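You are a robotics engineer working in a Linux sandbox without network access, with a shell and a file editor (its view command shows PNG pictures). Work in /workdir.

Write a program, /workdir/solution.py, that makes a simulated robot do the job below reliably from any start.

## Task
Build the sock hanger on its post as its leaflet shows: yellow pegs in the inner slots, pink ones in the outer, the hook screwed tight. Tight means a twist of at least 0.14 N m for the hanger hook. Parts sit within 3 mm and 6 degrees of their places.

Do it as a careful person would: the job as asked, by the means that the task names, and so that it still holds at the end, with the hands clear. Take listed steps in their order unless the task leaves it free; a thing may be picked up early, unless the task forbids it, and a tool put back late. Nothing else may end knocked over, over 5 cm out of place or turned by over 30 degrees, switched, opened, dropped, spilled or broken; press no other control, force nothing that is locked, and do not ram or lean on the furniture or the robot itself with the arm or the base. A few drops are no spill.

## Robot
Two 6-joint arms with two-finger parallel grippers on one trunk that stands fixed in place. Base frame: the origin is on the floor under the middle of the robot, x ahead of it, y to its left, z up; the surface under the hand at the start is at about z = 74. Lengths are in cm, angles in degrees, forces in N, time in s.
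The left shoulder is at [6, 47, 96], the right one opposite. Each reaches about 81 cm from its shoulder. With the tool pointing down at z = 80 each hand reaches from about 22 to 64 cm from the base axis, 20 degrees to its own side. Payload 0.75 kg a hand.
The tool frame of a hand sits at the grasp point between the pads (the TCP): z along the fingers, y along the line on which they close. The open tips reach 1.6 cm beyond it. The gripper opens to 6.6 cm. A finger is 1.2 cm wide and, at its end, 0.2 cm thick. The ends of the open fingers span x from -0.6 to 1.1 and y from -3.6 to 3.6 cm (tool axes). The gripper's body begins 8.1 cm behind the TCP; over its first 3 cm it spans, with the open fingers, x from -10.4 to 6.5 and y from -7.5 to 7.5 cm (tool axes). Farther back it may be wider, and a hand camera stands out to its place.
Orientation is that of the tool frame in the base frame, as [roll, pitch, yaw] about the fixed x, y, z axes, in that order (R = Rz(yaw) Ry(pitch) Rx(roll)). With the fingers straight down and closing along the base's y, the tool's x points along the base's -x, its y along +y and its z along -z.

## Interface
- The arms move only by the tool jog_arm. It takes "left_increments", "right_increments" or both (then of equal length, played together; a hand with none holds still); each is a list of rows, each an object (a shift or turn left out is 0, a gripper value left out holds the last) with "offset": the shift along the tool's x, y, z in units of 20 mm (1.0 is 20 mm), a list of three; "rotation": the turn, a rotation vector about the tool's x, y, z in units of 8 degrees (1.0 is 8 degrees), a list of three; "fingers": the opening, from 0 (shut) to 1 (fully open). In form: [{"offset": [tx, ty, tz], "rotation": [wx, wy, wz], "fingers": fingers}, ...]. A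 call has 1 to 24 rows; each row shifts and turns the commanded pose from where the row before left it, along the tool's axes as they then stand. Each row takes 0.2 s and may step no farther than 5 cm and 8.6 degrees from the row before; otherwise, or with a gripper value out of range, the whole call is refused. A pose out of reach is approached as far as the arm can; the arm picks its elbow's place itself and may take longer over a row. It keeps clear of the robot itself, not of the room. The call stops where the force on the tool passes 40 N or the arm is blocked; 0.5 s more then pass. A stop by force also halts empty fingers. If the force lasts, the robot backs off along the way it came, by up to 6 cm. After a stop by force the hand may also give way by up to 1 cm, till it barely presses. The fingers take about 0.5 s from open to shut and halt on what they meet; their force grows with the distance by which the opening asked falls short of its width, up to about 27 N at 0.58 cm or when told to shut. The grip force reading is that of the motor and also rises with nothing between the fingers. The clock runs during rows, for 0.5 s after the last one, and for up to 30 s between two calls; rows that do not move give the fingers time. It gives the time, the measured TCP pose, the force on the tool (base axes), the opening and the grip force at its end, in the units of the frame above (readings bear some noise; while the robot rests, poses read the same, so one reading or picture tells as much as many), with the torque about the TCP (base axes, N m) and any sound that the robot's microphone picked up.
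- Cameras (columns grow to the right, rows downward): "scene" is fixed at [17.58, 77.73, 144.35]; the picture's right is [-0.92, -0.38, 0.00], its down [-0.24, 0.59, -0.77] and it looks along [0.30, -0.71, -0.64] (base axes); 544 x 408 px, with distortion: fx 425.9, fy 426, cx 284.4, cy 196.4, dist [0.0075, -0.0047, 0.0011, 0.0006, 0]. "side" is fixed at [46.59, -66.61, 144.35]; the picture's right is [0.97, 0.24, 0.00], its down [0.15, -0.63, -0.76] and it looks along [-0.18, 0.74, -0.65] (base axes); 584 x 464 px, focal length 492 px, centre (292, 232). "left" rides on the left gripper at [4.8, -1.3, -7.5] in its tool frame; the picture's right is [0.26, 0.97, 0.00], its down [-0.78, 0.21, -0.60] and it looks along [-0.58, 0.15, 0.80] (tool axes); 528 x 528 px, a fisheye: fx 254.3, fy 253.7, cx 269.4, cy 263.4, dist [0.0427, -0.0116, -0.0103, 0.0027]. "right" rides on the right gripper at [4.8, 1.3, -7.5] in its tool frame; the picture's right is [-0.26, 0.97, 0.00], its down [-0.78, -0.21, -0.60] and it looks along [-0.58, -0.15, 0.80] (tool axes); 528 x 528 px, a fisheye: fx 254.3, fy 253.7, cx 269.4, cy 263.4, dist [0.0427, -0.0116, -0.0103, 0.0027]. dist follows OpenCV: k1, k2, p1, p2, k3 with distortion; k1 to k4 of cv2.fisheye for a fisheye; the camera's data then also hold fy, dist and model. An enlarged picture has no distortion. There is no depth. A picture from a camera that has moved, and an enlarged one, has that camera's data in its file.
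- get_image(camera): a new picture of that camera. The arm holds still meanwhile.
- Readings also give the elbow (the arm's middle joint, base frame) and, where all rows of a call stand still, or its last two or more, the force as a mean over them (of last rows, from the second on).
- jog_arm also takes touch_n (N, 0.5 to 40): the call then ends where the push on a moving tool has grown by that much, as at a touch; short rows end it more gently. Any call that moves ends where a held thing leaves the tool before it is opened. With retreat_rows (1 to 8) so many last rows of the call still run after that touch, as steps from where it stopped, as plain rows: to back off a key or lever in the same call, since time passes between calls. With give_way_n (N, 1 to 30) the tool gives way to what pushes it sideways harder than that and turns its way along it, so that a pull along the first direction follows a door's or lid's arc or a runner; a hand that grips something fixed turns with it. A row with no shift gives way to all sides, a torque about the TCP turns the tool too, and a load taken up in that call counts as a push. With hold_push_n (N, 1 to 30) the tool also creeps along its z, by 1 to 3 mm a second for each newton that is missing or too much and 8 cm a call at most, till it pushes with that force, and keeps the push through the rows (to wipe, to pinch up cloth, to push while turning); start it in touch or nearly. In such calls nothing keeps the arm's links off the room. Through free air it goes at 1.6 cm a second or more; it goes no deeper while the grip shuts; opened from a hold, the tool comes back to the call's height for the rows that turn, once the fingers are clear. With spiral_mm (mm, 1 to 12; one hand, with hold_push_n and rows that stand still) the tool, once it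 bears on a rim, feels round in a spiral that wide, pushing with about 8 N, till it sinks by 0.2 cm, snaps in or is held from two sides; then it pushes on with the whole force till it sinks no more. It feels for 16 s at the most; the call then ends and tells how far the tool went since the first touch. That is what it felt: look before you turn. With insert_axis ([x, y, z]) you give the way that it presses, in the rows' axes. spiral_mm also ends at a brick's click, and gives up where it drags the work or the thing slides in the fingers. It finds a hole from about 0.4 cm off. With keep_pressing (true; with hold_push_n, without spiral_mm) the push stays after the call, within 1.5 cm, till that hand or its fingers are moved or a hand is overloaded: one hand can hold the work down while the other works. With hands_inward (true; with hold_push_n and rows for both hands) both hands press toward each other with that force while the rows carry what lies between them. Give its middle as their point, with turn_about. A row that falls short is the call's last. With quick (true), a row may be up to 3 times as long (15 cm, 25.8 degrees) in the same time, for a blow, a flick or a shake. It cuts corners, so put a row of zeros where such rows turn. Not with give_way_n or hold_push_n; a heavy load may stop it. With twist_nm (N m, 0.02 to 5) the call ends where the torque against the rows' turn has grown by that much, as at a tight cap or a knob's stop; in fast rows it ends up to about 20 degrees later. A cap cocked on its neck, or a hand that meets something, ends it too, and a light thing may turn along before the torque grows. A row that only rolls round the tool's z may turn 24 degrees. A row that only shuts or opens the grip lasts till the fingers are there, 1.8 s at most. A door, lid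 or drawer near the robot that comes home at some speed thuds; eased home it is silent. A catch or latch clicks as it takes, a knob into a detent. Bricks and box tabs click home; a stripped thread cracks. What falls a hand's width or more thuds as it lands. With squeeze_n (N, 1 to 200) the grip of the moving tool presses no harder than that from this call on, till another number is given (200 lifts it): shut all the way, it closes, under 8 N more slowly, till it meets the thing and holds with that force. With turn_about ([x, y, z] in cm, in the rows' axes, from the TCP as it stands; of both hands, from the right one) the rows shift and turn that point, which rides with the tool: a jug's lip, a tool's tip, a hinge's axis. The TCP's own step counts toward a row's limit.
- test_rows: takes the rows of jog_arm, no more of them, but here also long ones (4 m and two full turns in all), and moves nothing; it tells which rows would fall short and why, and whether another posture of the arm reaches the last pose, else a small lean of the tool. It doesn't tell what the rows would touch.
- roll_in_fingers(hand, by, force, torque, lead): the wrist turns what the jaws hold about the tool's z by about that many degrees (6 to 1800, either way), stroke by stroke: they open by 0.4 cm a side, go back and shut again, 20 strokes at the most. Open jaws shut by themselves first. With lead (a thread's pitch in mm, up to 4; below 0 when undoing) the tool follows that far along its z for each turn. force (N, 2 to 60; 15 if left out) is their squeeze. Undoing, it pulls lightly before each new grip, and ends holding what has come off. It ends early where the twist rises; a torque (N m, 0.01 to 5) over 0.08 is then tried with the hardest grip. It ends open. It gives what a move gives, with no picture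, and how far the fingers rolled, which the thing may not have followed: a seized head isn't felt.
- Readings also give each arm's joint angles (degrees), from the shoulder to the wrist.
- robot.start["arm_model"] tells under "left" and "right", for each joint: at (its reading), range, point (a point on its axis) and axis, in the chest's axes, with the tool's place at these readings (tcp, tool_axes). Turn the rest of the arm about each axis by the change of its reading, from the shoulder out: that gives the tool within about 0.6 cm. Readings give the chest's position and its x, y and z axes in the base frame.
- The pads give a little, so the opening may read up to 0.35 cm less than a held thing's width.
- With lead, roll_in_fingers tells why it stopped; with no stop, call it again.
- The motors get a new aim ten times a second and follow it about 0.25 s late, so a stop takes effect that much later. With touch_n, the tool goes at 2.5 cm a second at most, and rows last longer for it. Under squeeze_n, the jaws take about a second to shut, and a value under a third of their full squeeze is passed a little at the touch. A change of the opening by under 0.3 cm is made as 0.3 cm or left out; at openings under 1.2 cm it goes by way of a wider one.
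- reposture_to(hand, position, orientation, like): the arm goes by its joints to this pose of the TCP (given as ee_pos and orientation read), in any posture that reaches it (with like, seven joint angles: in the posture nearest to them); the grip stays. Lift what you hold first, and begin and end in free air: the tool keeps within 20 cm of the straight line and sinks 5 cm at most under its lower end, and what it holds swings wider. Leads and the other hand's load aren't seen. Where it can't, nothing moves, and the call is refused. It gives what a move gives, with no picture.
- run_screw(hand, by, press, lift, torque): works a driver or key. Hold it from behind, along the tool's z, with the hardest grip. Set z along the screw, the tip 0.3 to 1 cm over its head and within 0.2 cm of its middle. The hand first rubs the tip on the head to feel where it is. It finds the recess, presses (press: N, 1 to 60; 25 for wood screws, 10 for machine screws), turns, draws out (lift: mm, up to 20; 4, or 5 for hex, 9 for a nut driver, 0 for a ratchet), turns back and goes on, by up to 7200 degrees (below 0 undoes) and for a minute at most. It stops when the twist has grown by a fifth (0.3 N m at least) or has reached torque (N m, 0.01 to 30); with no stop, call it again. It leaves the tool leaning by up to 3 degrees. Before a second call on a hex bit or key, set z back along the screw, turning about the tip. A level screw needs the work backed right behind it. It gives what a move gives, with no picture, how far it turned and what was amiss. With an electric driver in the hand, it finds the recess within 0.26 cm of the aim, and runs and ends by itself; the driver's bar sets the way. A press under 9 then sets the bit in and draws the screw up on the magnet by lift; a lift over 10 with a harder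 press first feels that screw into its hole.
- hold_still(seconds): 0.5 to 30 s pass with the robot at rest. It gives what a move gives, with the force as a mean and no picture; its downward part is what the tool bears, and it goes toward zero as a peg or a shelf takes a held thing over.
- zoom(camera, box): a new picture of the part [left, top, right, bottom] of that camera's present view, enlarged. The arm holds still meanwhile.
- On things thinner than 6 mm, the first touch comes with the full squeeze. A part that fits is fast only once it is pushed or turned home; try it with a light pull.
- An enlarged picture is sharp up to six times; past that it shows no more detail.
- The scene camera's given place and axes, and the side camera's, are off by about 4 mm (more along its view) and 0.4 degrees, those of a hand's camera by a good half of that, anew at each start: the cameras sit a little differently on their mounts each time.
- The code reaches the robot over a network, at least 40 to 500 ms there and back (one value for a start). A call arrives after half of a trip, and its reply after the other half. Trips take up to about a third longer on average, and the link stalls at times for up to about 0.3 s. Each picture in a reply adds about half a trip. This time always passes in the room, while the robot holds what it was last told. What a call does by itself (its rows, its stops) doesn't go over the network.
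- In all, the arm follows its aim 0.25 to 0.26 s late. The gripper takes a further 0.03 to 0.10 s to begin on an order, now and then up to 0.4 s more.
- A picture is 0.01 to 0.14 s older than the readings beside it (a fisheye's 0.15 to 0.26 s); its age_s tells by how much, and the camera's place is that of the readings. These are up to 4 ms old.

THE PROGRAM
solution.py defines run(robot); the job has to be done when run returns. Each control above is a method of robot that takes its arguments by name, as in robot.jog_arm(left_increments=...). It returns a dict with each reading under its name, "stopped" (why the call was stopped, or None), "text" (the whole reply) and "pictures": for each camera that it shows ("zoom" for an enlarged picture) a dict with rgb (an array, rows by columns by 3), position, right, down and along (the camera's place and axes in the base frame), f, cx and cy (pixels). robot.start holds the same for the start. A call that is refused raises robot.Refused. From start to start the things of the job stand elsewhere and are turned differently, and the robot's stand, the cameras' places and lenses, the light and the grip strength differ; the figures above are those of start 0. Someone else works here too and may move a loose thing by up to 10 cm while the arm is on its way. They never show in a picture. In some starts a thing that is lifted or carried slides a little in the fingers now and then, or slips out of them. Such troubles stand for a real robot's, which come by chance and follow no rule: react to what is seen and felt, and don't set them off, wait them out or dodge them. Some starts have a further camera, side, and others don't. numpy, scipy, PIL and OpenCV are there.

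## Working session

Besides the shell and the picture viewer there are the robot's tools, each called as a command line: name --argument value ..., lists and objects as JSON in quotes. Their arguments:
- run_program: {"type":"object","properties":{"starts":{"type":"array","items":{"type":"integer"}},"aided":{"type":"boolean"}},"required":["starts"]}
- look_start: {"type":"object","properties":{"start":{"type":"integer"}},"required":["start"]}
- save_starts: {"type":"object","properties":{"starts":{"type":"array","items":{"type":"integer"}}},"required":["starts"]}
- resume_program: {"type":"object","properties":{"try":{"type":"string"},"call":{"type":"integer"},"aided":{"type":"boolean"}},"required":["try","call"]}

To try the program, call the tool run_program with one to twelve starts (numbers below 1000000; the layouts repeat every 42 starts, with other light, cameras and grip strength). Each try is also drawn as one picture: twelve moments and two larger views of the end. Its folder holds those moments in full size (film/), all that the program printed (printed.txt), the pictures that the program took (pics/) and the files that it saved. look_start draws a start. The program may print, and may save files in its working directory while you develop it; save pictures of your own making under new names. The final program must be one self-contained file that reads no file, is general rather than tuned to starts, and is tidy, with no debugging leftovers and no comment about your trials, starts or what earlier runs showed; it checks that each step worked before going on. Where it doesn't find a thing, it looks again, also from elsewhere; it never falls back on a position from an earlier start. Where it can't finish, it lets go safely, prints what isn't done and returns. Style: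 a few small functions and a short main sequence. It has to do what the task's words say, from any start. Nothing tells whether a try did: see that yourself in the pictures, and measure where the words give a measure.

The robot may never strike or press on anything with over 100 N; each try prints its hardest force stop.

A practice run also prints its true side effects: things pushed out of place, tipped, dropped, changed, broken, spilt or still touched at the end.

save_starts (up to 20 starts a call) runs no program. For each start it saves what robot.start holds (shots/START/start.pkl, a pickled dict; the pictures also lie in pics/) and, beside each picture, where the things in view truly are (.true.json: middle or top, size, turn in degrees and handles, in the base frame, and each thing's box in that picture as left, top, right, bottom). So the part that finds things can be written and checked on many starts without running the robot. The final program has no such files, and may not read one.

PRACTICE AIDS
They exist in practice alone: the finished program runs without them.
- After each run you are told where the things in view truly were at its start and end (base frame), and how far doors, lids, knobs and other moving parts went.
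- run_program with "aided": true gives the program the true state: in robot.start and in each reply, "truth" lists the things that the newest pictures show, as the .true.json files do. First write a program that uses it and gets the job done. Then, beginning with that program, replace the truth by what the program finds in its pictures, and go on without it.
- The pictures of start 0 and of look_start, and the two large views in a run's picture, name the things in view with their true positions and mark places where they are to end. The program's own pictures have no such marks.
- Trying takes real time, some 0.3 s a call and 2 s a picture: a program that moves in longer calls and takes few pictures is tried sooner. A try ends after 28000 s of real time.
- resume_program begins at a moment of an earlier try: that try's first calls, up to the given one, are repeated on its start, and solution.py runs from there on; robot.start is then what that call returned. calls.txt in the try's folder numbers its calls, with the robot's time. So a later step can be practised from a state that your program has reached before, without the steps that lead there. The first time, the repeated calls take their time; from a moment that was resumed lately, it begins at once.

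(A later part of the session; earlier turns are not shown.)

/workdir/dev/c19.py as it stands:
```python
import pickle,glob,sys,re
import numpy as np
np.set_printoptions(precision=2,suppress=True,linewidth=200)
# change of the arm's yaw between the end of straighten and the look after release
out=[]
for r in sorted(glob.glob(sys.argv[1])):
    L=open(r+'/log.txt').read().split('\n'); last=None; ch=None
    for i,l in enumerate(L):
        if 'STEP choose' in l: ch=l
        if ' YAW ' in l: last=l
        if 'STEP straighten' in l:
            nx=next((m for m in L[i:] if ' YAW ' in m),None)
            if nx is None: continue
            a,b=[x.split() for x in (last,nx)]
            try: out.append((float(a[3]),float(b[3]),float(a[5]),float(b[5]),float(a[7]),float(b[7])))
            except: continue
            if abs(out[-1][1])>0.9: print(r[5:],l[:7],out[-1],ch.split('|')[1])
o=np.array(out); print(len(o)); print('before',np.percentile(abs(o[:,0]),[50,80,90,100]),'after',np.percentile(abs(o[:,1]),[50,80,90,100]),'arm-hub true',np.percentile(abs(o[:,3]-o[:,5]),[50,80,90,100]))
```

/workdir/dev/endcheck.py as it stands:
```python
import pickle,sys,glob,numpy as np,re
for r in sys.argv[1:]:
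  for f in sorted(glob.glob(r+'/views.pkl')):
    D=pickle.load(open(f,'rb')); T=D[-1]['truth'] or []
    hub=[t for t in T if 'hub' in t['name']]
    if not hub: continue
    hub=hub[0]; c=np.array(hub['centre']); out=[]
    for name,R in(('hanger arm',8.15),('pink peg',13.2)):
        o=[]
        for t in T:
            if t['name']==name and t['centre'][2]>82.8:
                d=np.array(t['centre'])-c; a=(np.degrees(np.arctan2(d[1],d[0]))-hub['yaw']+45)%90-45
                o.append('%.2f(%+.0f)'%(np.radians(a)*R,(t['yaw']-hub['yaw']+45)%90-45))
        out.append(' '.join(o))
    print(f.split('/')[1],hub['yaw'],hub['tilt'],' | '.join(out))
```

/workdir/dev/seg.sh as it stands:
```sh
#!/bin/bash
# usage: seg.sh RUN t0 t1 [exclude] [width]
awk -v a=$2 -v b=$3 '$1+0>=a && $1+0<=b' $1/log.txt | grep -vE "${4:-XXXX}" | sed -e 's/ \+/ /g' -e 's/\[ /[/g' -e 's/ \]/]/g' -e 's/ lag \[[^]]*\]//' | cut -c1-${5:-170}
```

run_program --starts '[317,318,319,320,321,322,323,324,325,326,327,328]' --aided true

```text
start 317: the program ran to its end; ended at 1506 s after 891 calls; force stops 0; side effects: none; picture: runs/049_start317/film.png
truly, at the start (base frame, cm): hanger arm middle [60.6, 47.9, 75.3], turned 141.0 degrees; hanger arm middle [33.3, 24.5, 75.3], turned -174.0 degrees; hanger arm middle [43.1, 51.3, 75.1], turned 136.0 degrees; hanger arm middle [35.1, 18.6, 75.5], turned -10.0 degrees; yellow peg middle [52.7, -10.0, 79.0], turned -90.0 degrees; yellow peg middle [52.7, -20.0, 79.0], turned -90.0 degrees; yellow peg middle [44.7, -25.0, 79.0], turned -90.0 degrees; yellow peg middle [44.7, -15.0, 79.0], turned -90.0 degrees; pink peg middle [52.7, -15.0, 79.0], turned -90.0 degrees; pink peg middle [52.7, -25.0, 79.0], turned -90.0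 degrees; pink peg middle [44.7, -10.0, 79.0], turned -90.0 degrees; pink peg middle [44.7, -20.0, 79.0], turned -90.0 degrees; hanger hook middle [35.9, -16.0, 77.5], turned 140.0 degrees; hanger hub middle [45.2, 11.0, 83.4], turned -45.0 degrees; sock hanger board middle [45.7, 11.0, 77.8], turned -90.0 degrees
truly, at the end (base frame, cm): hanger arm middle [39.3, 16.6, 84.0], turned 135.0 degrees; hanger arm middle [50.7, 5.0, 84.0], turned -46.0 degrees; hanger arm middle [39.2, 5.1, 84.0], turned -135.0 degrees; hanger arm middle [50.7, 16.6, 84.0], turned 46.0 degrees; yellow peg middle [50.5, 5.2, 83.2], turned -43.0 degrees; yellow peg middle [50.5, 16.4, 83.2], turned 42.0 degrees; yellow peg middle [39.6, 16.3, 83.2], turned -45.0 degrees; yellow peg middle [39.4, 5.4, 83.2], turned -136.0 degrees; pink peg middle [54.3, 20.2, 83.2], turned 48.0 degrees; pink peg middle [35.7, 20.2, 83.2], turned -46.0 degrees; pink peg middle [54.2, 1.3, 83.2], turned -47.0 degrees; pink peg middle [35.6, 1.5, 83.2], turned 45.0 degrees; hanger hook middle [45.0, 10.8, 90.6], turned -141.0 degrees; hanger hub middle [45.0, 10.8, 83.4], turned -46.0 degrees
4144 cpu 345 real 2746

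start 318: the program ran to its end; ended at 1331 s after 818 calls; force stops 0; side effects: none; picture: runs/049_start318/film.png
truly, at the start (base frame, cm): hanger arm middle [66.6, 41.8, 75.5], turned 76.0 degrees; hanger arm middle [45.1, 21.1, 75.5], turned -2.0 degrees; hanger arm middle [37.1, 32.4, 75.5], turned 81.0 degrees; hanger arm middle [35.5, 16.8, 75.5], turned -88.0 degrees; yellow peg middle [52.7, -15.0, 79.0], turned -90.0 degrees; yellow peg middle [52.7, -25.0, 79.0], turned -90.0 degrees; yellow peg middle [44.7, -30.0, 79.0], turned -90.0 degrees; yellow peg middle [44.7, -20.0, 79.0], turned -90.0 degrees; pink peg middle [52.7, -20.0, 79.0], turned -90.0 degrees; pink peg middle [52.7, -30.0, 79.0], turned -90.0 degrees; pink peg middle [44.7, -15.0, 79.0], turned -90.0 degrees; pink peg middle [44.7, -25.0, 79.0], turned -90.0 degrees; hanger hook middle [30.3, -17.1, 77.5], turned -85.0 degrees; hanger hub middle [45.2, 6.0, 83.4], turned -45.0 degrees; sock hanger board middle [45.7, 6.0, 77.8], turned -90.0 degrees
truly, at the end (base frame, cm): hanger arm middle [39.4, 0.2, 84.0], turned -135.0 degrees; hanger arm middle [51.0, 11.8, 84.0], turned 45.0 degrees; hanger arm middle [39.3, 11.7, 84.0], turned 136.0 degrees; hanger arm middle [50.9, 0.2, 84.0], turned -45.0 degrees; yellow peg middle [39.6, 11.5, 83.2], turned -45.0 degrees; yellow peg middle [50.6, 0.5, 83.2], turned -45.0 degrees; yellow peg middle [39.7, 0.4, 83.2], turned -133.0 degrees; yellow peg middle [50.6, 11.5, 83.2], turned 46.0 degrees; pink peg middle [54.6, 15.3, 83.2], turned 45.0 degrees; pink peg middle [35.9, -3.4, 83.2], turned 45.0 degrees; pink peg middle [35.7, 15.2, 83.2], turned -46.0 degrees; pink peg middle [54.4, -3.4, 83.2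], turned -45.0 degrees; hanger hook middle [45.2, 6.0, 90.6], turned 141.0 degrees; hanger hub middle [45.2, 6.0, 83.4], turned -45.0 degrees
4144 cpu 303 real 2392

start 319: the program ran to its end; ended at 1524 s after 918 calls; force stops 0; side effects: none; picture: runs/049_start319/film.png
truly, at the start (base frame, cm): hanger arm middle [40.5, 21.1, 75.5], turned -137.0 degrees; hanger arm middle [61.9, 25.5, 75.4], turned 8.0 degrees; hanger arm middle [52.8, 40.7, 75.5], turned -170.0 degrees; hanger arm middle [33.9, 40.1, 74.7], turned 73.0 degrees; yellow peg middle [57.7, -20.0, 79.0], turned -90.0 degrees; yellow peg middle [57.7, -30.0, 79.0], turned -90.0 degrees; yellow peg middle [49.7, -35.0, 79.0], turned -90.0 degrees; yellow peg middle [49.7, -25.0, 79.0], turned -90.0 degrees; pink peg middle [57.7, -25.0, 79.0], turned -90.0 degrees; pink peg middle [57.7, -35.0, 79.0], turned -90.0 degrees; pink peg middle [49.7, -20.0, 79.0], turned -90.0 degrees; pink peg middle [49.7, -30.0, 79.0], turned -90.0 degrees; hanger hook middle [36.0, -22.1, 77.5], turned -138.0 degrees; hanger hub middle [50.2, 1.0, 83.4], turned -45.0 degrees; sock hanger board middle [50.7, 1.0, 77.8], turned -90.0 degrees
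truly, at the end (base frame, cm): hanger arm middle [56.0, -4.8, 84.0], turned -45.0 degrees; hanger arm middle [44.4, 6.7, 84.0], turned 137.0 degrees; hanger arm middle [56.0, 6.8, 84.0], turned 45.0 degrees; hanger arm middle [44.5, -4.8, 84.0], turned -134.0 degrees; yellow peg middle [44.6, 6.4, 83.2], turned -44.0 degrees; yellow peg middle [55.7, -4.5, 83.2], turned -42.0 degrees; yellow peg middle [55.6, 6.5, 83.2], turned 46.0 degrees; yellow peg middle [44.7, -4.6, 83.2], turned -135.0 degrees; pink peg middle [59.5, -8.4, 83.2], turned -44.0 degrees; pink peg middle [41.0, -8.5, 83.2], turned -134.0 degrees; pink peg middle [59.6, 10.4, 83.2], turned -135.0 degrees; pink peg middle [40.7, 10.2, 83.2], turned -44.0 degrees; hanger hook middle [50.2, 1.0, 90.6], turned -62.0 degrees
4144 cpu 347 real 2695

start 320: the program ran to its end; ended at 1671 s after 887 calls; force stops 0; side effects: none; picture: runs/049_start320/film.png
truly, at the start (base frame, cm): hanger arm middle [59.0, 25.5, 75.0], turned -173.0 degrees; hanger arm middle [41.7, 24.5, 76.8], turned -79.0 degrees; hanger arm middle [54.0, 3.9, 75.5], turned -110.0 degrees; hanger arm middle [31.0, 28.4, 76.0], turned 45.0 degrees; yellow peg middle [52.7, -25.0, 79.0], turned -90.0 degrees; yellow peg middle [52.7, -35.0, 79.0], turned -90.0 degrees; yellow peg middle [44.7, -40.0, 79.0], turned -90.0 degrees; yellow peg middle [44.7, -30.0, 79.0], turned -90.0 degrees; pink peg middle [52.7, -30.0, 79.0], turned -90.0 degrees; pink peg middle [52.7, -40.0, 79.0], turned -90.0 degrees; pink peg middle [44.7, -25.0, 79.0], turned -90.0 degrees; pink peg middle [44.7, -35.0, 79.0], turned -90.0 degrees; hanger hook middle [28.1, -28.1, 76.9], turned 118.0 degrees; hanger hub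 middle [45.2, -4.0, 83.4], turned -45.0 degrees; sock hanger board middle [45.7, -4.0, 77.8], turned -90.0 degrees
truly, at the end (base frame, cm): hanger arm middle [51.0, 1.8, 84.0], turned 46.0 degrees; hanger arm middle [39.4, 1.7, 84.0], turned 136.0 degrees; hanger arm middle [51.1, -9.8, 84.0], turned -44.0 degrees; hanger arm middle [39.6, -9.9, 84.0], turned -134.0 degrees; yellow peg middle [39.6, 1.4, 83.2], turned -44.0 degrees; yellow peg middle [50.8, -9.5, 83.2], turned -44.0 degrees; yellow peg middle [39.9, -9.6, 83.2], turned 46.0 degrees; yellow peg middle [50.7, 1.5, 83.2], turned 45.0 degrees; pink peg middle [36.1, -13.5, 83.2], turned -134.0 degrees; pink peg middle [54.8, -13.4, 83.2], turned -44.0 degrees; pink peg middle [35.9, 5.2, 83.2], turned -44.0 degrees; pink peg middle [54.6, 5.3, 83.2], turned 46.0 degrees; hanger hook middle [45.3, -4.1, 90.6], turned -56.0 degrees
4144 cpu 358 real 2849

start 321: the program ran to its end; ended at 1273 s after 786 calls; force stops 0; side effects: none; picture: runs/049_start321/film.png
truly, at the start (base frame, cm): hanger arm middle [45.2, 21.3, 75.5], turned 155.0 degrees; hanger arm middle [44.8, 42.2, 75.5], turned -164.0 degrees; hanger arm middle [31.7, 16.5, 75.5], turned -78.0 degrees; hanger arm middle [33.9, 43.0, 75.6], turned 99.0 degrees; yellow peg middle [52.7, -15.0, 79.0], turned -90.0 degrees; yellow peg middle [52.7, -25.0, 79.0], turned -90.0 degrees; yellow peg middle [44.7, -30.0, 79.0], turned -90.0 degrees; yellow peg middle [44.7, -20.0, 79.0], turned -90.0 degrees; pink peg middle [52.7, -20.0, 79.0], turned -90.0 degrees; pink peg middle [52.7, -30.0, 79.0], turned -90.0 degrees; pink peg middle [44.7, -15.0, 79.0], turned -90.0 degrees; pink peg middle [44.7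, -25.0, 79.0], turned -90.0 degrees; hanger hook middle [34.8, -20.6, 77.5], turned 4.0 degrees; hanger hub middle [45.2, 6.0, 83.4], turned -45.0 degrees; sock hanger board middle [45.7, 6.0, 77.8], turned -90.0 degrees
truly, at the end (base frame, cm): hanger arm middle [50.9, 11.7, 84.0], turned 45.0 degrees; hanger arm middle [39.3, 11.7, 84.0], turned 136.0 degrees; hanger arm middle [50.9, 0.2, 84.0], turned -45.0 degrees; hanger arm middle [39.3, 0.2, 84.0], turned -135.0 degrees; yellow peg middle [50.6, 0.4, 83.2], turned -46.0 degrees; yellow peg middle [39.6, 0.4, 83.2], turned -135.0 degrees; yellow peg middle [39.5, 11.4, 83.2], turned -45.0 degrees; yellow peg middle [50.6, 11.4, 83.2], turned 44.0 degrees; pink peg middle [54.4, 15.3, 83.2], turned 45.0 degrees; pink peg middle [35.7, -3.4, 83.2], turned 46.0 degrees; pink peg middle [54.4, -3.5, 83.2], turned -45.0 degrees; pink peg middle [35.7, 15.2, 83.2], turned -45.0 degrees; hanger hook middle [45.1, 6.0, 90.6], turned -39.0 degrees; hanger hub middle [45.1, 6.0, 83.4], turned -45.0 degrees
4144 cpu 303 real 2364

start 322: the program ran to its end; ended at 1437 s after 818 calls; force stops 0; side effects: none; picture: runs/049_start322/film.png
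truly, at the start (base frame, cm): hanger arm middle [39.5, 13.0, 75.5], turned 166.0 degrees; hanger arm middle [50.7, 25.7, 76.8], turned 94.0 degrees; hanger arm middle [34.1, -9.2, 75.5], turned -75.0 degrees; hanger arm middle [32.2, 36.1, 76.0], turned 37.0 degrees; yellow peg middle [47.7, -25.0, 79.0], turned -90.0 degrees; yellow peg middle [47.7, -35.0, 79.0], turned -90.0 degrees; yellow peg middle [39.7, -40.0, 79.0], turned -90.0 degrees; yellow peg middle [39.7, -30.0, 79.0], turned -90.0 degrees; pink peg middle [47.7, -30.0, 79.0], turned -90.0 degrees; pink peg middle [47.7, -40.0, 79.0], turned -90.0 degrees; pink peg middle [39.7, -25.0, 79.0], turned -90.0 degrees; pink peg middle [39.7, -35.0, 79.0], turned -90.0 degrees; hanger hook middle [29.4, -32.1, 77.5], turned -92.0 degrees; hanger hub middle [40.2, -4.0, 83.4], turned -45.0 degrees; sock hanger board middle [40.7, -4.0, 77.8], turned -90.0 degrees; sock hanger leaflet middle [68.8, -2.7, 87.3], turned -89.0 degrees
truly, at the end (base frame, cm): hanger arm middle [34.4, 1.7, 84.0], turned 135.0 degrees; hanger arm middle [45.9, 1.7, 84.0], turned 45.0 degrees; hanger arm middle [46.0, -9.7, 84.0], turned -44.0 degrees; hanger arm middle [34.3, -9.8, 84.0], turned -136.0 degrees; yellow peg middle [34.7, 1.5, 83.2], turned -45.0 degrees; yellow peg middle [45.8, -9.4, 83.2], turned -44.0 degrees; yellow peg middle [34.5, -9.5, 83.2], turned 44.0 degrees; yellow peg middle [45.7, 1.4, 83.2], turned 45.0 degrees; pink peg middle [49.5, 5.2, 83.2], turned -135.0 degrees; pink peg middle [30.6, -13.4, 83.2], turned -135.0 degrees; pink peg middle [49.6, -13.2, 83.2], turned 136.0 degrees; pink peg middle [30.8, 5.3, 83.2], turned -45.0 degrees; hanger hook middle [40.1, -4.1, 90.6], turned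 158.0 degrees; hanger hub middle [40.1, -4.1, 83.4], turned -45.0 degrees
4144 cpu 337 real 2593

start 323: the program ran to its end; ended at 1513 s after 842 calls; force stops 0; side effects: none; picture: runs/049_start323/film.png
truly, at the start (base frame, cm): hanger arm middle [56.0, 11.4, 75.5], turned -95.0 degrees; hanger arm middle [58.1, 40.5, 76.4], turned -7.0 degrees; hanger arm middle [42.4, 43.7, 76.8], turned 108.0 degrees; hanger arm middle [31.6, 46.0, 75.2], turned -139.0 degrees; yellow peg middle [52.7, -10.0, 79.0], turned -90.0 degrees; yellow peg middle [52.7, -20.0, 79.0], turned -90.0 degrees; yellow peg middle [44.7, -25.0, 79.0], turned -90.0 degrees; yellow peg middle [44.7, -15.0, 79.0], turned -90.0 degrees; pink peg middle [52.7, -15.0, 79.0], turned -90.0 degrees; pink peg middle [52.7, -25.0, 79.0], turned -90.0 degrees; pink peg middle [44.7, -10.0, 79.0], turned -90.0 degrees; pink peg middle [44.7, -20.0, 79.0], turned -90.0 degrees; hanger hook middle [33.5, -17.0, 77.5], turned -64.0 degrees; hanger hub middle [45.2, 11.0, 83.4], turned -45.0 degrees; sock hanger board middle [45.7, 11.0, 77.8], turned -90.0 degrees
truly, at the end (base frame, cm): hanger arm middle [51.0, 16.7, 84.0], turned 45.0 degrees; hanger arm middle [39.5, 5.1, 84.0], turned -134.0 degrees; hanger arm middle [51.0, 5.3, 84.0], turned -45.0 degrees; hanger arm middle [39.4, 16.7, 84.0], turned 136.0 degrees; yellow peg middle [39.5, 16.5, 83.2], turned -44.0 degrees; yellow peg middle [50.7, 5.5, 83.2], turned -45.0 degrees; yellow peg middle [39.8, 5.4, 83.2], turned 46.0 degrees; yellow peg middle [50.7, 16.4, 83.2], turned 45.0 degrees; pink peg middle [54.6, 20.3, 83.2], turned 44.0 degrees; pink peg middle [36.0, 1.5, 83.2], turned 46.0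 degrees; pink peg middle [35.8, 20.3, 83.2], turned -45.0 degrees; pink peg middle [54.5, 1.6, 83.2], turned -45.0 degrees; hanger hook middle [45.2, 11.0, 90.6], turned 162.0 degrees; hanger hub middle [45.2, 11.0, 83.4], turned -45.0 degrees
4144 cpu 344 real 2656

start 324: the program ran to its end; ended at 1409 s after 876 calls; force stops 0; side effects: none; picture: runs/049_start324/film.png
truly, at the start (base frame, cm): hanger arm middle [57.5, 13.4, 75.5], turned -42.0 degrees; hanger arm middle [54.2, 38.1, 75.6], turned 103.0 degrees; hanger arm middle [35.1, 24.4, 76.0], turned 134.0 degrees; hanger arm middle [39.8, 4.8, 75.5], turned -45.0 degrees; yellow peg middle [57.7, -20.0, 79.0], turned -90.0 degrees; yellow peg middle [57.7, -30.0, 79.0], turned -90.0 degrees; yellow peg middle [49.7, -35.0, 79.0], turned -90.0 degrees; yellow peg middle [49.7, -25.0, 79.0], turned -90.0 degrees; pink peg middle [57.7, -25.0, 79.0], turned -90.0 degrees; pink peg middle [57.7, -35.0, 79.0], turned -90.0 degrees; pink peg middle [49.7, -20.0, 79.0], turned -90.0 degrees; pink peg middle [49.7, -30.0, 79.0], turned -90.0 degrees; hanger hook middle [37.2, -17.8, 76.0], turned 104.0 degrees; hanger hub middle [50.2, 1.0, 83.4], turned -45.0 degrees; sock hanger board middle [50.7, 1.0, 77.8], turned -90.0 degrees
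truly, at the end (base frame, cm): hanger arm middle [44.3, 6.7, 84.0], turned 136.0 degrees; hanger arm middle [44.4, -4.8, 84.0], turned -135.0 degrees; hanger arm middle [55.9, 6.8, 84.0], turned 45.0 degrees; hanger arm middle [56.0, -4.7, 84.0], turned -45.0 degrees; yellow peg middle [44.6, 6.4, 83.2], turned -43.0 degrees; yellow peg middle [55.7, -4.4, 83.2], turned -46.0 degrees; yellow peg middle [55.7, 6.5, 83.2], turned 45.0 degrees; yellow peg middle [44.6, -4.5, 83.2], turned -135.0 degrees; pink peg middle [40.9, -8.4, 83.2], turned -135.0 degrees; pink peg middle [59.5, 10.4, 83.2], turned 46.0 degrees; pink peg middle [59.5, -8.3, 83.2], turned -44.0 degrees; pink peg middle [40.7, 10.2, 83.2], turned -44.0 degrees; hanger hook middle [50.2, 1.0, 90.6], turned 163.0 degrees
4144 cpu 353 real 2604

start 325: the program ran to its end; ended at 1620 s after 956 calls; force stops 0; side effects: none; picture: runs/049_start325/film.png
truly, at the start (base frame, cm): hanger arm middle [49.9, 3.2, 75.5], turned -8.0 degrees; hanger arm middle [45.9, 34.6, 75.0], turned -100.0 degrees; hanger arm middle [32.4, 35.1, 75.5], turned 77.0 degrees; hanger arm middle [34.2, 12.5, 75.5], turned -88.0 degrees; yellow peg middle [52.7, -25.0, 79.0], turned -90.0 degrees; yellow peg middle [52.7, -35.0, 79.0], turned -90.0 degrees; yellow peg middle [44.7, -40.0, 79.0], turned -90.0 degrees; yellow peg middle [44.7, -30.0, 79.0], turned -90.0 degrees; pink peg middle [52.7, -30.0, 79.0], turned -90.0 degrees; pink peg middle [52.7, -40.0, 79.0], turned -90.0 degrees; pink peg middle [44.7, -25.0, 79.0], turned -90.0 degrees; pink peg middle [44.7, -35.0, 79.0], turned -90.0 degrees; hanger hook middle [32.1, -26.7, 77.2], turned -166.0 degrees; hanger hub middle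 [45.2, -4.0, 83.4], turned -45.0 degrees; sock hanger board middle [45.7, -4.0, 77.8], turned -90.0 degrees
truly, at the end (base frame, cm): hanger arm middle [51.3, -9.5, 84.0], turned -45.0 degrees; hanger arm middle [51.2, 2.1, 84.0], turned 46.0 degrees; hanger arm middle [39.7, -9.5, 84.0], turned -135.0 degrees; hanger arm middle [39.6, 2.0, 84.0], turned 136.0 degrees; yellow peg middle [39.9, 1.7, 83.2], turned -43.0 degrees; yellow peg middle [51.0, -9.2, 83.2], turned -44.0 degrees; yellow peg middle [50.9, 1.8, 83.2], turned 46.0 degrees; yellow peg middle [40.1, -9.3, 83.2], turned -135.0 degrees; pink peg middle [54.7, 5.7, 83.2], turned 45.0 degrees; pink peg middle [54.9, -13.0, 83.2], turned -45.0 degrees; pink peg middle [36.3, -13.1, 83.2], turned 45.0 degrees; pink peg middle [36.0, 5.4, 83.2], turned -45.0 degrees; hanger hook middle [45.5, -3.7, 90.6], turned -18.0 degrees
4144 cpu 364 real 2843

start 326: the program ran to its end; ended at 1777 s after 898 calls; force stops 0; side effects: none; picture: runs/049_start326/film.png
truly, at the start (base frame, cm): hanger arm middle [55.1, 31.4, 76.6], turned 108.0 degrees; hanger arm middle [37.4, 47.0, 76.0], turned -76.0 degrees; hanger arm middle [58.9, 45.5, 75.0], turned 150.0 degrees; hanger arm middle [36.9, 29.3, 75.5], turned 16.0 degrees; yellow peg middle [52.7, -10.0, 79.0], turned -90.0 degrees; yellow peg middle [52.7, -20.0, 79.0], turned -90.0 degrees; yellow peg middle [44.7, -25.0, 79.0], turned -90.0 degrees; yellow peg middle [44.7, -15.0, 79.0], turned -90.0 degrees; pink peg middle [52.7, -15.0, 79.0], turned -90.0 degrees; pink peg middle [52.7, -25.0, 79.0], turned -90.0 degrees; pink peg middle [44.7, -10.0, 79.0], turned -90.0 degrees; pink peg middle [44.7, -20.0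, 79.0], turned -90.0 degrees; hanger hook middle [33.9, -14.9, 77.5], turned 14.0 degrees; hanger hub middle [45.2, 11.0, 83.4], turned -45.0 degrees; sock hanger board middle [45.7, 11.0, 77.8], turned -90.0 degrees
truly, at the end (base frame, cm): hanger arm middle [39.4, 5.1, 84.0], turned -135.0 degrees; hanger arm middle [39.4, 16.6, 84.0], turned 136.0 degrees; hanger arm middle [50.9, 5.1, 84.0], turned -45.0 degrees; hanger arm middle [51.0, 16.7, 84.0], turned 45.0 degrees; yellow peg middle [50.7, 16.4, 83.2], turned 44.0 degrees; yellow peg middle [50.6, 5.4, 83.2], turned -44.0 degrees; yellow peg middle [39.6, 16.3, 83.2], turned -44.0 degrees; yellow peg middle [39.6, 5.4, 83.2], turned -136.0 degrees; pink peg middle [54.5, 1.5, 83.2], turned -45.0 degrees; pink peg middle [35.7, 20.0, 83.2], turned -43.0 degrees; pink peg middle [54.5, 20.2, 83.2], turned 46.0 degrees; pink peg middle [35.8, 1.6, 83.2], turned 43.0 degrees; hanger hook middle [45.2, 10.9, 90.6], turned -140.0 degrees; hanger hub middle [45.2, 10.9, 83.4], turned -45.0 degrees
4144 cpu 356 real 2946

start 327: the program ran to its end; ended at 1368 s after 817 calls; force stops 0; side effects: none; picture: runs/049_start327/film.png
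truly, at the start (base frame, cm): hanger arm middle [65.7, 33.7, 75.5], turned 105.0 degrees; hanger arm middle [49.0, 13.7, 75.5], turned -35.0 degrees; hanger arm middle [52.1, 32.8, 76.9], turned -71.0 degrees; hanger arm middle [34.2, 24.6, 76.4], turned 96.0 degrees; yellow peg middle [57.7, -20.0, 79.0], turned -90.0 degrees; yellow peg middle [57.7, -30.0, 79.0], turned -90.0 degrees; yellow peg middle [49.7, -35.0, 79.0], turned -90.0 degrees; yellow peg middle [49.7, -25.0, 79.0], turned -90.0 degrees; pink peg middle [57.7, -25.0, 79.0], turned -90.0 degrees; pink peg middle [57.7, -35.0, 79.0], turned -90.0 degrees; pink peg middle [49.7, -20.0, 79.0], turned -90.0 degrees; pink peg middle [49.7, -30.0, 79.0], turned -90.0 degrees; hanger hook middle [38.7, -27.6, 77.5], turned -10.0 degrees; hanger hub middle [50.2, 1.0, 83.4], turned -45.0 degrees; sock hanger board middle [50.7, 1.0, 77.8], turned -90.0 degrees
truly, at the end (base frame, cm): hanger arm middle [44.4, -4.9, 84.0], turned -135.0 degrees; hanger arm middle [56.0, -4.8, 84.0], turned -44.0 degrees; hanger arm middle [44.3, 6.6, 84.0], turned 136.0 degrees; hanger arm middle [55.9, 6.7, 84.0], turned 45.0 degrees; yellow peg middle [44.6, 6.4, 83.2], turned -44.0 degrees; yellow peg middle [55.7, -4.6, 83.2], turned -44.0 degrees; yellow peg middle [55.6, 6.4, 83.2], turned 45.0 degrees; yellow peg middle [44.6, -4.6, 83.2], turned 45.0 degrees; pink peg middle [59.5, 10.2, 83.2], turned 45.0 degrees; pink peg middle [40.8, -8.4, 83.2], turned -135.0 degrees; pink peg middle [59.5, -8.4, 83.2], turned -44.0 degrees; pink peg middle [40.7, 10.0, 83.2], turned -43.0 degrees; hanger hook middle [50.2, 0.9, 90.6], turned 2.0 degrees
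4144 cpu 306 real 2471

start 328: the program ran to its end; ended at 1698 s after 934 calls; force stops 0; side effects: none; picture: runs/049_start328/film.png
truly, at the start (base frame, cm): hanger arm middle [48.9, 28.8, 76.8], turned 180.0 degrees; hanger arm middle [41.3, 35.3, 75.5], turned 0.0 degrees; hanger arm middle [39.6, 18.8, 76.0], turned -65.0 degrees; hanger arm middle [31.7, 5.0, 75.5], turned -99.0 degrees; yellow peg middle [47.7, -25.0, 79.0], turned -90.0 degrees; yellow peg middle [47.7, -35.0, 79.0], turned -90.0 degrees; yellow peg middle [39.7, -40.0, 79.0], turned -90.0 degrees; yellow peg middle [39.7, -30.0, 79.0], turned -90.0 degrees; pink peg middle [47.7, -30.0, 79.0], turned -90.0 degrees; pink peg middle [47.7, -40.0, 79.0], turned -90.0 degrees; pink peg middle [39.7, -25.0, 79.0], turned -90.0 degrees; pink peg middle [39.7, -35.0, 79.0], turned -90.0 degrees; hanger hook middle [22.5, -29.5, 76.9], turned -110.0 degrees; hanger hub middle [40.2, -4.0, 83.4], turned -45.0 degrees; sock hanger board middle [40.7, -4.0, 77.8], turned -90.0 degrees
truly, at the end (base frame, cm): hanger arm middle [45.9, 1.7, 84.0], turned 45.0 degrees; hanger arm middle [34.4, -9.8, 84.0], turned -135.0 degrees; hanger arm middle [34.4, 1.7, 84.0], turned 135.0 degrees; hanger arm middle [45.9, -9.9, 84.0], turned -45.0 degrees; yellow peg middle [45.6, 1.5, 83.2], turned 45.0 degrees; yellow peg middle [45.6, -9.7, 83.2], turned -47.0 degrees; yellow peg middle [34.7, -9.5, 83.2], turned 46.0 degrees; yellow peg middle [34.6, 1.5, 83.2], turned -47.0 degrees; pink peg middle [49.5, 5.2, 83.2], turned -136.0 degrees; pink peg middle [49.5, -13.4, 83.2], turned -46.0 degrees; pink peg middle [30.9, 5.2, 83.2], turned -46.0 degrees; pink peg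 middle [30.9, -13.3, 83.2], turned -135.0 degrees; hanger hook middle [40.2, -4.1, 90.6], turned -179.0 degrees; hanger hub middle [40.2, -4.1, 83.4], turned -45.0 degrees
4144 cpu 361 real 2884
```

```bash
cd /workdir; python dev/st.py 'runs/049*' | cut -c1-700; python dev/c19.py 'runs/049_*'; python dev/endcheck.py 'runs/049*'
```

```text
049_start317  Hv A+ A+ A+[457 pick_up:arm lies otherwise than was though][479 pick_up:there is no room to take arm this ] A---[588 insert:arm doesn't go in]+ H+(0.4)sssssssT Y+ Y+ Y+ Y>+ P+ P+ P+ P>+ t=1497
049_start318  Hv A+ A+ A+ A>-+ H+(0.4)ssssssT Y+ Y+ Y+ Y>+ P+ P+ P+ P>+ t=1321
049_start319  Hv A+ A>>--+ A>+ AF[623 hand_over:arm lies otherwise than was though]F[648 hand_over:arm lies otherwise than was though]>+ H+(0.5)ssssssT Y+ Y+ Y+ Y>+ P+ P+ P+ P>+ t=1515
049_start320  Hv A>>+ A+ A>+ A>+ H+(0.5)sssssssT Y+ Y+ Y+ Y>v[1248 choose:no yellow peg can be brought to it][1265 pick_up:yellow peg isn't where it was] Y+ P+ P+ P+ P>+ t=1661
049_start321  Hv A+ A+ A+ A+ H+(0.4)ssssssT Y+ Y+ Y+ Y>+ P+ P+ P+ P>+ t=1264
049_start322  Hv A>+ A+ A>+ A>+ H+(0.4)ssssssT Y+ Y+ Y+ Y>+ P+ P+ P+ P+ t=1431
049_start323  Hv A+ A+ A>+ A+ H+ssssssT Y+ Y+[1002 pick_up:fingers missed yellow peg] Y+ Y>+ P+ P+ P+ P>+ t=1503
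049_start324 [206 pick_up:hook lies otherwise than was thoug] H>v[303 pick_up:left hand was stopped: stopped in ] A+ A>>+ A>+ A>+ H+ssssssT Y+ Y+ Y+ Y>+ P+ P+ P+ P>+ t=1400
049_start325  Hv A+ A+ A>+[535 pick_up:arm isn't where it was] A>---[696 insert:arm doesn't go in]+ H+ssssssT Y+ Y+ Y+ Y>+ P+ P+ P+ P>+ t=1610
049_start326  Hv A+ A+ A+ A>>+ H[721 insert:place for hook isn't to be seen][741 insert:place for hook isn't to be seen]>+(0.5)sssssssT Y+ Y+ Y+ Y>+ P+ P+ P+ P>+ t=1766
049_start327 F Hv A+ A>+ A+ A>+ H+(0.4)ssssssT Y+ Y+ Y+ Y>+ P+ P+ P+ P>+ t=1358
049_start328  H>>v A[358 insert:right hand was stopped: stopped in] A>+ A+ A>+ A>+ H-+(0.4)ssssssT Y+ Y+ Y+ Y>>>+ P+ P+ P+ P+ t=1691
48
before [0.2 0.4 0.5 0.6] after [0.2  0.4  0.53 0.7 ] arm-hub true [0. 1. 1. 2.]
049_start317 -46.0 0 0.07(+1) 0.07(+0) 0.07(+1) 0.21(+2) | 0.30(+4) 0.16(+0) 0.02(-1) 0.16(+1)
049_start318 -45.0 0 -0.00(+0) 0.00(+0) 0.14(+1) -0.07(+0) | -0.07(+0) 0.07(+0) 0.21(-1) -0.14(+0)
049_start319 -45.0 0 -0.00(+0) 0.07(+2) 0.00(+0) 0.07(+1) | -0.07(+1) 0.21(+1) 0.00(+0) 0.21(+1)
049_start320 -44.0 0 -0.00(+0) -0.07(+0) -0.07(+0) -0.07(+0) | -0.09(+0) -0.09(+0) -0.16(+0) -0.16(+0)
049_start321 -45.0 0 -0.07(+0) 0.07(+1) -0.00(+0) -0.00(+0) | 0.00(+0) 0.00(+1) -0.14(+0) 0.14(+0)
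049_start322 -45.0 0 -0.07(+0) 0.00(+0) 0.21(+1) -0.07(-1) | -0.07(+0) -0.14(+0) 0.28(+1) -0.07(+0)
049_start323 -45.0 0 -0.07(+0) 0.14(+1) 0.07(+0) 0.07(+1) | -0.07(-1) 0.21(+1) 0.07(+0) -0.07(+0)
049_start324 -45.0 0 0.14(+1) -0.00(+0) 0.07(+0) 0.07(+0) | 0.07(+0) 0.07(+1) -0.00(+1) 0.21(+1)
049_start325 -45.0 0 -0.00(+0) 0.07(+1) 0.00(+0) 0.14(+1) | 0.14(+0) 0.07(+0) 0.14(+0) 0.28(+0)
049_start326 -45.0 0 -0.00(+0) 0.07(+1) -0.07(+0) 0.00(+0) | -0.07(+0) 0.28(+2) 0.00(+1) -0.07(-2)
049_start327 -45.0 0 -0.00(+0) 0.07(+1) 0.14(+1) 0.07(+0) | 0.00(+0) -0.07(+0) -0.00(+1) 0.28(+2)
049_start328 -45.0 0 0.07(+0) -0.07(+0) 0.00(+0) -0.07(+0) | 0.00(-1) -0.00(-1) 0.00(-1) -0.07(+0)
```

```bash
cd /workdir; cat > dev/c21.py <<'EOF'
import glob,sys,re
import numpy as np
np.set_printoptions(precision=2,suppress=True,linewidth=200)
rows=[]
for r in sorted(glob.glob(sys.argv[1])):
    L=open(r+'/log.txt').read().split('\n'); seq=[]
    for i,l in enumerate(L):
        if 'STEP push' in l: seq=[]
        if ' YAW ' in l:
            a=l.split()
            try: seq.append((float(a[3]),float(a[5]),float(a[7])))
            except: pass
        if 'STEP straighten' in l and seq:
            s=np.array(seq); k=s[:,0].argmin(); m=k+s[k:,0].argmax()
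            rows.append([*s[0],*s[k],*s[m],*s[-1]])
o=np.array(rows); print(len(o))
for n,k in (('first',0),('low',3),('high',6),('end',9)):
    print(n,'seen %.2f±%.2f true %.2f hub %.2f  arm-hub %.2f±%.2f'%(o[:,k].mean(),o[:,k].std(),o[:,k+1].mean(),o[:,k+2].mean(),(o[:,k+1]-o[:,k+2]).mean(),(o[:,k+1]-o[:,k+2]).std()),'hub values',dict(zip(*[x.tolist() for x in np.unique(o[:,k+2],return_counts=True)])))
d=o[:,10]-o[:,11]
for lo,hi in ((0,2),(2,2.3),(2.3,2.6),(2.6,3),(3,9)):
    k=(o[:,6]>=lo)&(o[:,6]<hi); print('high in',lo,hi,k.sum(),'hub at high %.2f'%o[k,8].mean(),'end arm-hub %.2f'%d[k].mean(),'first arm-hub %.2f'%(o[k,1]-o[k,2]).mean())
f=o[:,1]-o[:,2]
for v in np.unique(f): print('first',v,(f==v).sum(),'low %.2f'%(o[f==v,4]-o[f==v,5]).mean(),'high %.2f'%(o[f==v,7]-o[f==v,8]).mean(),'end %.2f'%d[f==v].mean())
EOF
python dev/c21.py 'runs/04[789]_*'
```

```text
138
first seen -0.27±1.60 true -0.24 hub 0.00  arm-hub -0.24±1.09 hub values {-3.0: 1, -2.0: 19, -1.0: 24, 0.0: 48, 1.0: 27, 2.0: 19}
low seen -2.37±0.39 true -2.43 hub -1.84  arm-hub -0.59±0.92 hub values {-3.0: 24, -2.0: 78, -1.0: 26, 0.0: 10}
high seen 2.27±0.40 true 2.49 hub 1.99  arm-hub 0.51±0.70 hub values {-1.0: 1, 0.0: 4, 1.0: 2, 2.0: 120, 3.0: 11}
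end seen 0.14±0.28 true 0.30 hub -0.07  arm-hub 0.37±0.66 hub values {-2.0: 1, -1.0: 27, 0.0: 91, 1.0: 19}
high in 0 2 22 hub at high 2.14 end arm-hub 0.09 first arm-hub 0.05
high in 2 2.3 42 hub at high 1.95 end arm-hub 0.12 first arm-hub -0.31
high in 2.3 2.6 45 hub at high 2.04 end arm-hub 0.47 first arm-hub -0.02
high in 2.6 3 24 hub at high 1.92 end arm-hub 0.83 first arm-hub -0.71
high in 3 9 4 hub at high 2.00 end arm-hub 1.00 first arm-hub -0.75
first -3.0 7 low -2.57 high 0.71 end 0.29
first -2.0 9 low -2.00 high 0.67 end 0.56
first -1.0 26 low -1.00 high 0.35 end 0.27
first 0.0 71 low -0.21 high 0.49 end 0.32
first 1.0 19 low -0.21 high 0.53 end 0.47
first 2.0 5 low -0.20 high 0.80 end 0.80
first 3.0 1 low 1.00 high 1.00 end 1.00
```

```bash
cd /workdir; bash dev/seg.sh runs/049_start317 500 615 " [lr] [0-9]+ +(q|\{)|LOOK|locate" 190; echo; bash dev/seg.sh runs/049_start325 600 720 " [lr] [0-9]+ +(q|\{)|LOOK|locate" 190
```

```text
 507.1 STEP pick_up None cpu 3.4
 507.1 STEP choose ARM [61.7 50.2 78.5] | l tip[2.6 -0. 0.6] z[-0.5 0. -0.9] x[0.9 0. -0.5] w2.2 | cost 2.5 seat [39.3 17.1 84.2] entry [-1. 1. 0.] cpu 0.1
 523.4 FIT past [-0.16 -0.33] h 0.71 rot [-13. -8.7 -0.3] F [1.0, -1.1, 1.1] goal [45.04 11.26 84.67] [0.2 -0.9 0.]
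 528.3 FIT past [0.12 -0.39] h -0.22 rot [-13.9 -6.7 0.4] F [-8.2, 9.8, 11.4] goal [45.17 11.13 84.73] [0.4 -2.9 0.]
 531.1 FIT past [0.15 -0.35] h -0.15 rot [-13.9 -11.1 0.8] F [-8.5, 9.9, 9.7] goal [45.16 11.12 84.73] [0.5 -2.9 0.1]
 533.8 FIT past [0.27 -0.19] h 0.01 rot [-13.8 -10.7 0.9] F [-1.8, 4.6, 8.1] goal [45.15 11.1 84.74] [0.6 -2.8 0.]
 533.8 STEP enter False cpu 2.1
 543.1 FIT past [-0.21 -0.46] h 0.30 rot [-13.1 -9.4 -0.3] F [1.0, -1.0, 0.1] goal [45.04 11.18 84.87] [-0. -2.3 0.3]
 548.0 FIT past [0.12 -0.4] h -0.16 rot [-14.1 -10.3 0.1] F [-7.5, 8.9, 8.7] goal [45.03 11.21 84.65] [0.3 -0.6 0.1]
 550.6 FIT past [0.19 -0.34] h -0.11 rot [-14.2 -7. 0.8] F [-0.7, 4.5, 6.9] goal [45.12 11.09 84.75] [0.6 -2.1 -0.]
 553.3 FIT past [0.17 -0.06] h -0.10 rot [-13.5 -8.1 0.1] F [-6.6, 8.9, 9.9] goal [45.11 11.09 84.72] [0.3 -2.5 0.1]
 559.0 FIT past [0.23 -0.05] h -0.05 rot [-0.8 1. -0.2] F [-4.7, 5.8, 12.6] goal [45.12 11.12 84.78] [0.7 -2.1 0.1]
 559.0 STEP enter False cpu 2.9
 567.3 FIT past [-0.18 -0.52] h 0.42 rot [-12.8 -9.6 0.3] F [0.1, -0.4, 0.8] goal [45.02 11.26 84.96] [0. -1.9 -0.5]
 572.2 FIT past [0.14 -0.36] h -0.11 rot [-13.3 -9.7 -0.8] F [-5.6, 7.2, 6.8] goal [45.01 11.21 84.63] [-0. -0.2 0.1]
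 574.9 FIT past [0.25 -0.37] h -0.20 rot [-13.9 -8.7 0.9] F [-5.8, 7.4, 14.1] goal [45.1 11.09 84.79] [0.3 -2.4 -0.]
 577.6 FIT past [0.21 -0.32] h -0.17 rot [-14.1 -8.6 0.7] F [-5.1, 6.0, 12.7] goal [45.13 11.07 84.76] [0.4 -2.4 0.]
 583.2 FIT past [0.27 -0.1] h -0.11 rot [-0.2 1. 0.3] F [-5.0, 5.9, 10.9] goal [45.12 11.15 84.76] [0.8 -2.4 -0.]
 583.2 STEP enter False cpu 2.8
 588.3 STEP insert TROUBLE the arm doesn't go in
 588.3 STEP recover None cpu 0.4
 588.3 STEP choose ARM [38.8 16.6 91.2] | l tip[2.6 -0. 0.5] z[-0.6 0. -0.8] x[0.8 0. -0.6] w2.2 | cost 2.6 seat [39.4 16.9 84.3] entry [-1. 1. 0.] cpu 0.1
 595.9 FIT past [-0.12 -0.27] h 0.64 rot [-13. -9.5 -0.3] F [-1.5, 1.8, -0.9] goal [45.07 11.2 84.85] [0.3 -1.7 0.]
 598.4 FIT past [-0.25 -0.43] h 0.76 rot [-12.8 -8.7 -1.1] F [4.5, -3.4, -1.4] goal [45.06 11.16 84.83] [0.2 -2. 1.3]
 603.4 FIT past [0.04 -0.2] h -0.71 rot [-13. -9.7 1.] F [-5.3, 7.1, 2.2] goal [45.07 11.15 84.7] [0.2 -1.5 0.1]
 608.7 FIT past [0.19 -0.1] h -1.57 rot [-0. 0.2 0.1] F [3.4, -2.3, -2.0] goal [45.04 11.18 84.82] [0.2 -1.8 0.]
 608.7 STEP enter True cpu 1.6
 611.6 FIT past [0.14 -0.04] h -1.95 rot [-0.2 -0.2 0.] F [-2.8, 2.7, 6.8] goal [45.06 11.24 84.65] [0.6 -1.1 -0.]
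 611.6 STEP push True cpu 0.7

 615.4 STEP hand_over None cpu 9.1
 615.4 STEP choose ARM [34.4 -14.3 93.9] | r tip[2.4 0.1 0.3] z[-0.3 -0. -0.9] x[0.9 0. -0.3] w2.2 | cost 2.6 seat [39.7 -9.7 84.1] entry [-1. -1. 0.] cpu 0.1
 623.1 FIT past [-0.24 -0.34] h 0.89 rot [13.3 -8.6 -0.2] F [1.4, 2.1, 0.1] goal [45.44 -3.96 84.69] [-0.7 -2.6 -0.1]
 628.3 FIT past [-0.07 -0.23] h -0.06 rot [13.6 -10.2 -0.4] F [-9.5, -12.0, 10.4] goal [45.53 -3.92 84.64] [-0.7 -3.1 -0.2]
 631.1 FIT past [-0.04 -0.23] h -0.03 rot [13.6 -10.7 -0.6] F [-2.7, -3.7, 10.5] goal [45.51 -3.91 84.67] [-0.8 -3.2 -0.2]
 634.0 FIT past [0.02 -0.16] h 0.01 rot [13.6 -10.3 -0.5] F [-1.7, -4.3, 8.8] goal [45.5 -3.93 84.66] [-0.8 -3.1 -0.2]
 639.8 FIT past [0.67 -0.07] h 0.12 rot [0. -3.4 -0.] F [1.6, 1.0, 8.3] goal [45.31 -4.04 84.56] [-0.3 -0.2 0.]
 639.8 STEP enter False cpu 3.0
 648.6 FIT past [-0.3 -0.46] h 0.74 rot [13.3 -9. -0.3] F [0.4, -0.1, 1.0] goal [45.32 -4.03 84.6] [-0.1 -0.3 0.]
 653.8 FIT past [0.01 -0.45] h -0.14 rot [14.3 -8.3 -1.] F [-7.3, -7.7, 12.0] goal [45.45 -3.88 84.76] [-0.7 -2.8 0.]
 656.8 FIT past [0.01 -0.42] h -0.16 rot [14. -12.9 -0.8] F [-9.2, -12.8, 10.4] goal [45.45 -3.89 84.8] [-0.5 -2.8 0.1]
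 659.6 FIT past [0.2 -0.39] h -0.26 rot [13.8 -11.1 -0.6] F [-2.2, -4.6, 9.2] goal [45.36 -3.95 84.99] [-0.2 -2.5 0.1]
 665.4 FIT past [0.71 -0.17] h 0.14 rot [0.3 -1.9 -0.4] F [1.6, 1.9, 6.3] goal [45.24 -4.06 84.55] [0.1 -0.1 -0.]
 665.4 STEP enter False cpu 2.9
 675.2 FIT past [-0.27 -0.37] h 0.33 rot [12.4 -9.9 0.7] F [-2.9, -2.8, 0.3] goal [45.35 -3.98 84.85] [-0.1 -2.2 -0.]
 680.1 FIT past [0.24 -0.53] h -0.37 rot [13.3 -9.2 -0.4] F [-9.1, -11.8, 10.1] goal [45.32 -4.02 85.08] [0. -2.1 -0.]
 682.9 FIT past [0.25 -0.54] h -0.35 rot [13.4 -9.7 -0.5] F [-4.0, -7.0, 7.9] goal [45.28 -4.01 85.08] [0. -1.9 -0.]
 685.8 FIT past [0.3 -0.47] h -0.42 rot [13.7 -9.7 -0.9] F [-2.6, -4.8, 9.4] goal [45.27 -4.04 85.15] [0.1 -1.6 0.]
 691.6 FIT past [0.54 -0.04] h 0.13 rot [0.3 -0.5 0.1] F [1.9, 2.5, 4.2] goal [45.25 -4.05 84.53] [-0.1 -0.1 -0.]
 691.6 STEP enter False cpu 2.9
 696.8 STEP insert TROUBLE the arm doesn't go in
 696.8 STEP recover None cpu 0.4
 696.8 STEP choose ARM [38.8 -9.6 90.8] | r tip[2.2 0. 0.3] z[-0.6 -0. -0.8] x[0.8 -0. -0.6] w2.2 | cost 2.6 seat [39.5 -9.8 84.] entry [-1. 1. 0.] cpu 0.1
 705.3 FIT past [-0.18 -0.5] h 0.68 rot [-15.1 -10.9 -0.3] F [-1.5, -1.4, 1.1] goal [45.43 -3.86 84.7] [0.8 -0.6 -0.]
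 710.7 FIT past [-0.12 -0.22] h -0.11 rot [-11.9 -9.8 0.3] F [-11.2, -10.8, 10.1] goal [45.5 -3.79 84.6] [-0.7 -3. 0.]
 713.4 FIT past [-0.12 -0.16] h -0.25 rot [-12.3 -17.6 1.8] F [-7.5, -7.2, 9.3] goal [45.5 -3.79 84.7] [-0.7 -3. 0.]
 716.1 FIT past [-0.02 0.04] h -0.51 rot [-12.2 -13. 1.] F [-4.9, -3.8, 5.0] goal [45.5 -3.79 84.7] [-0.7 -3. 0.]
```

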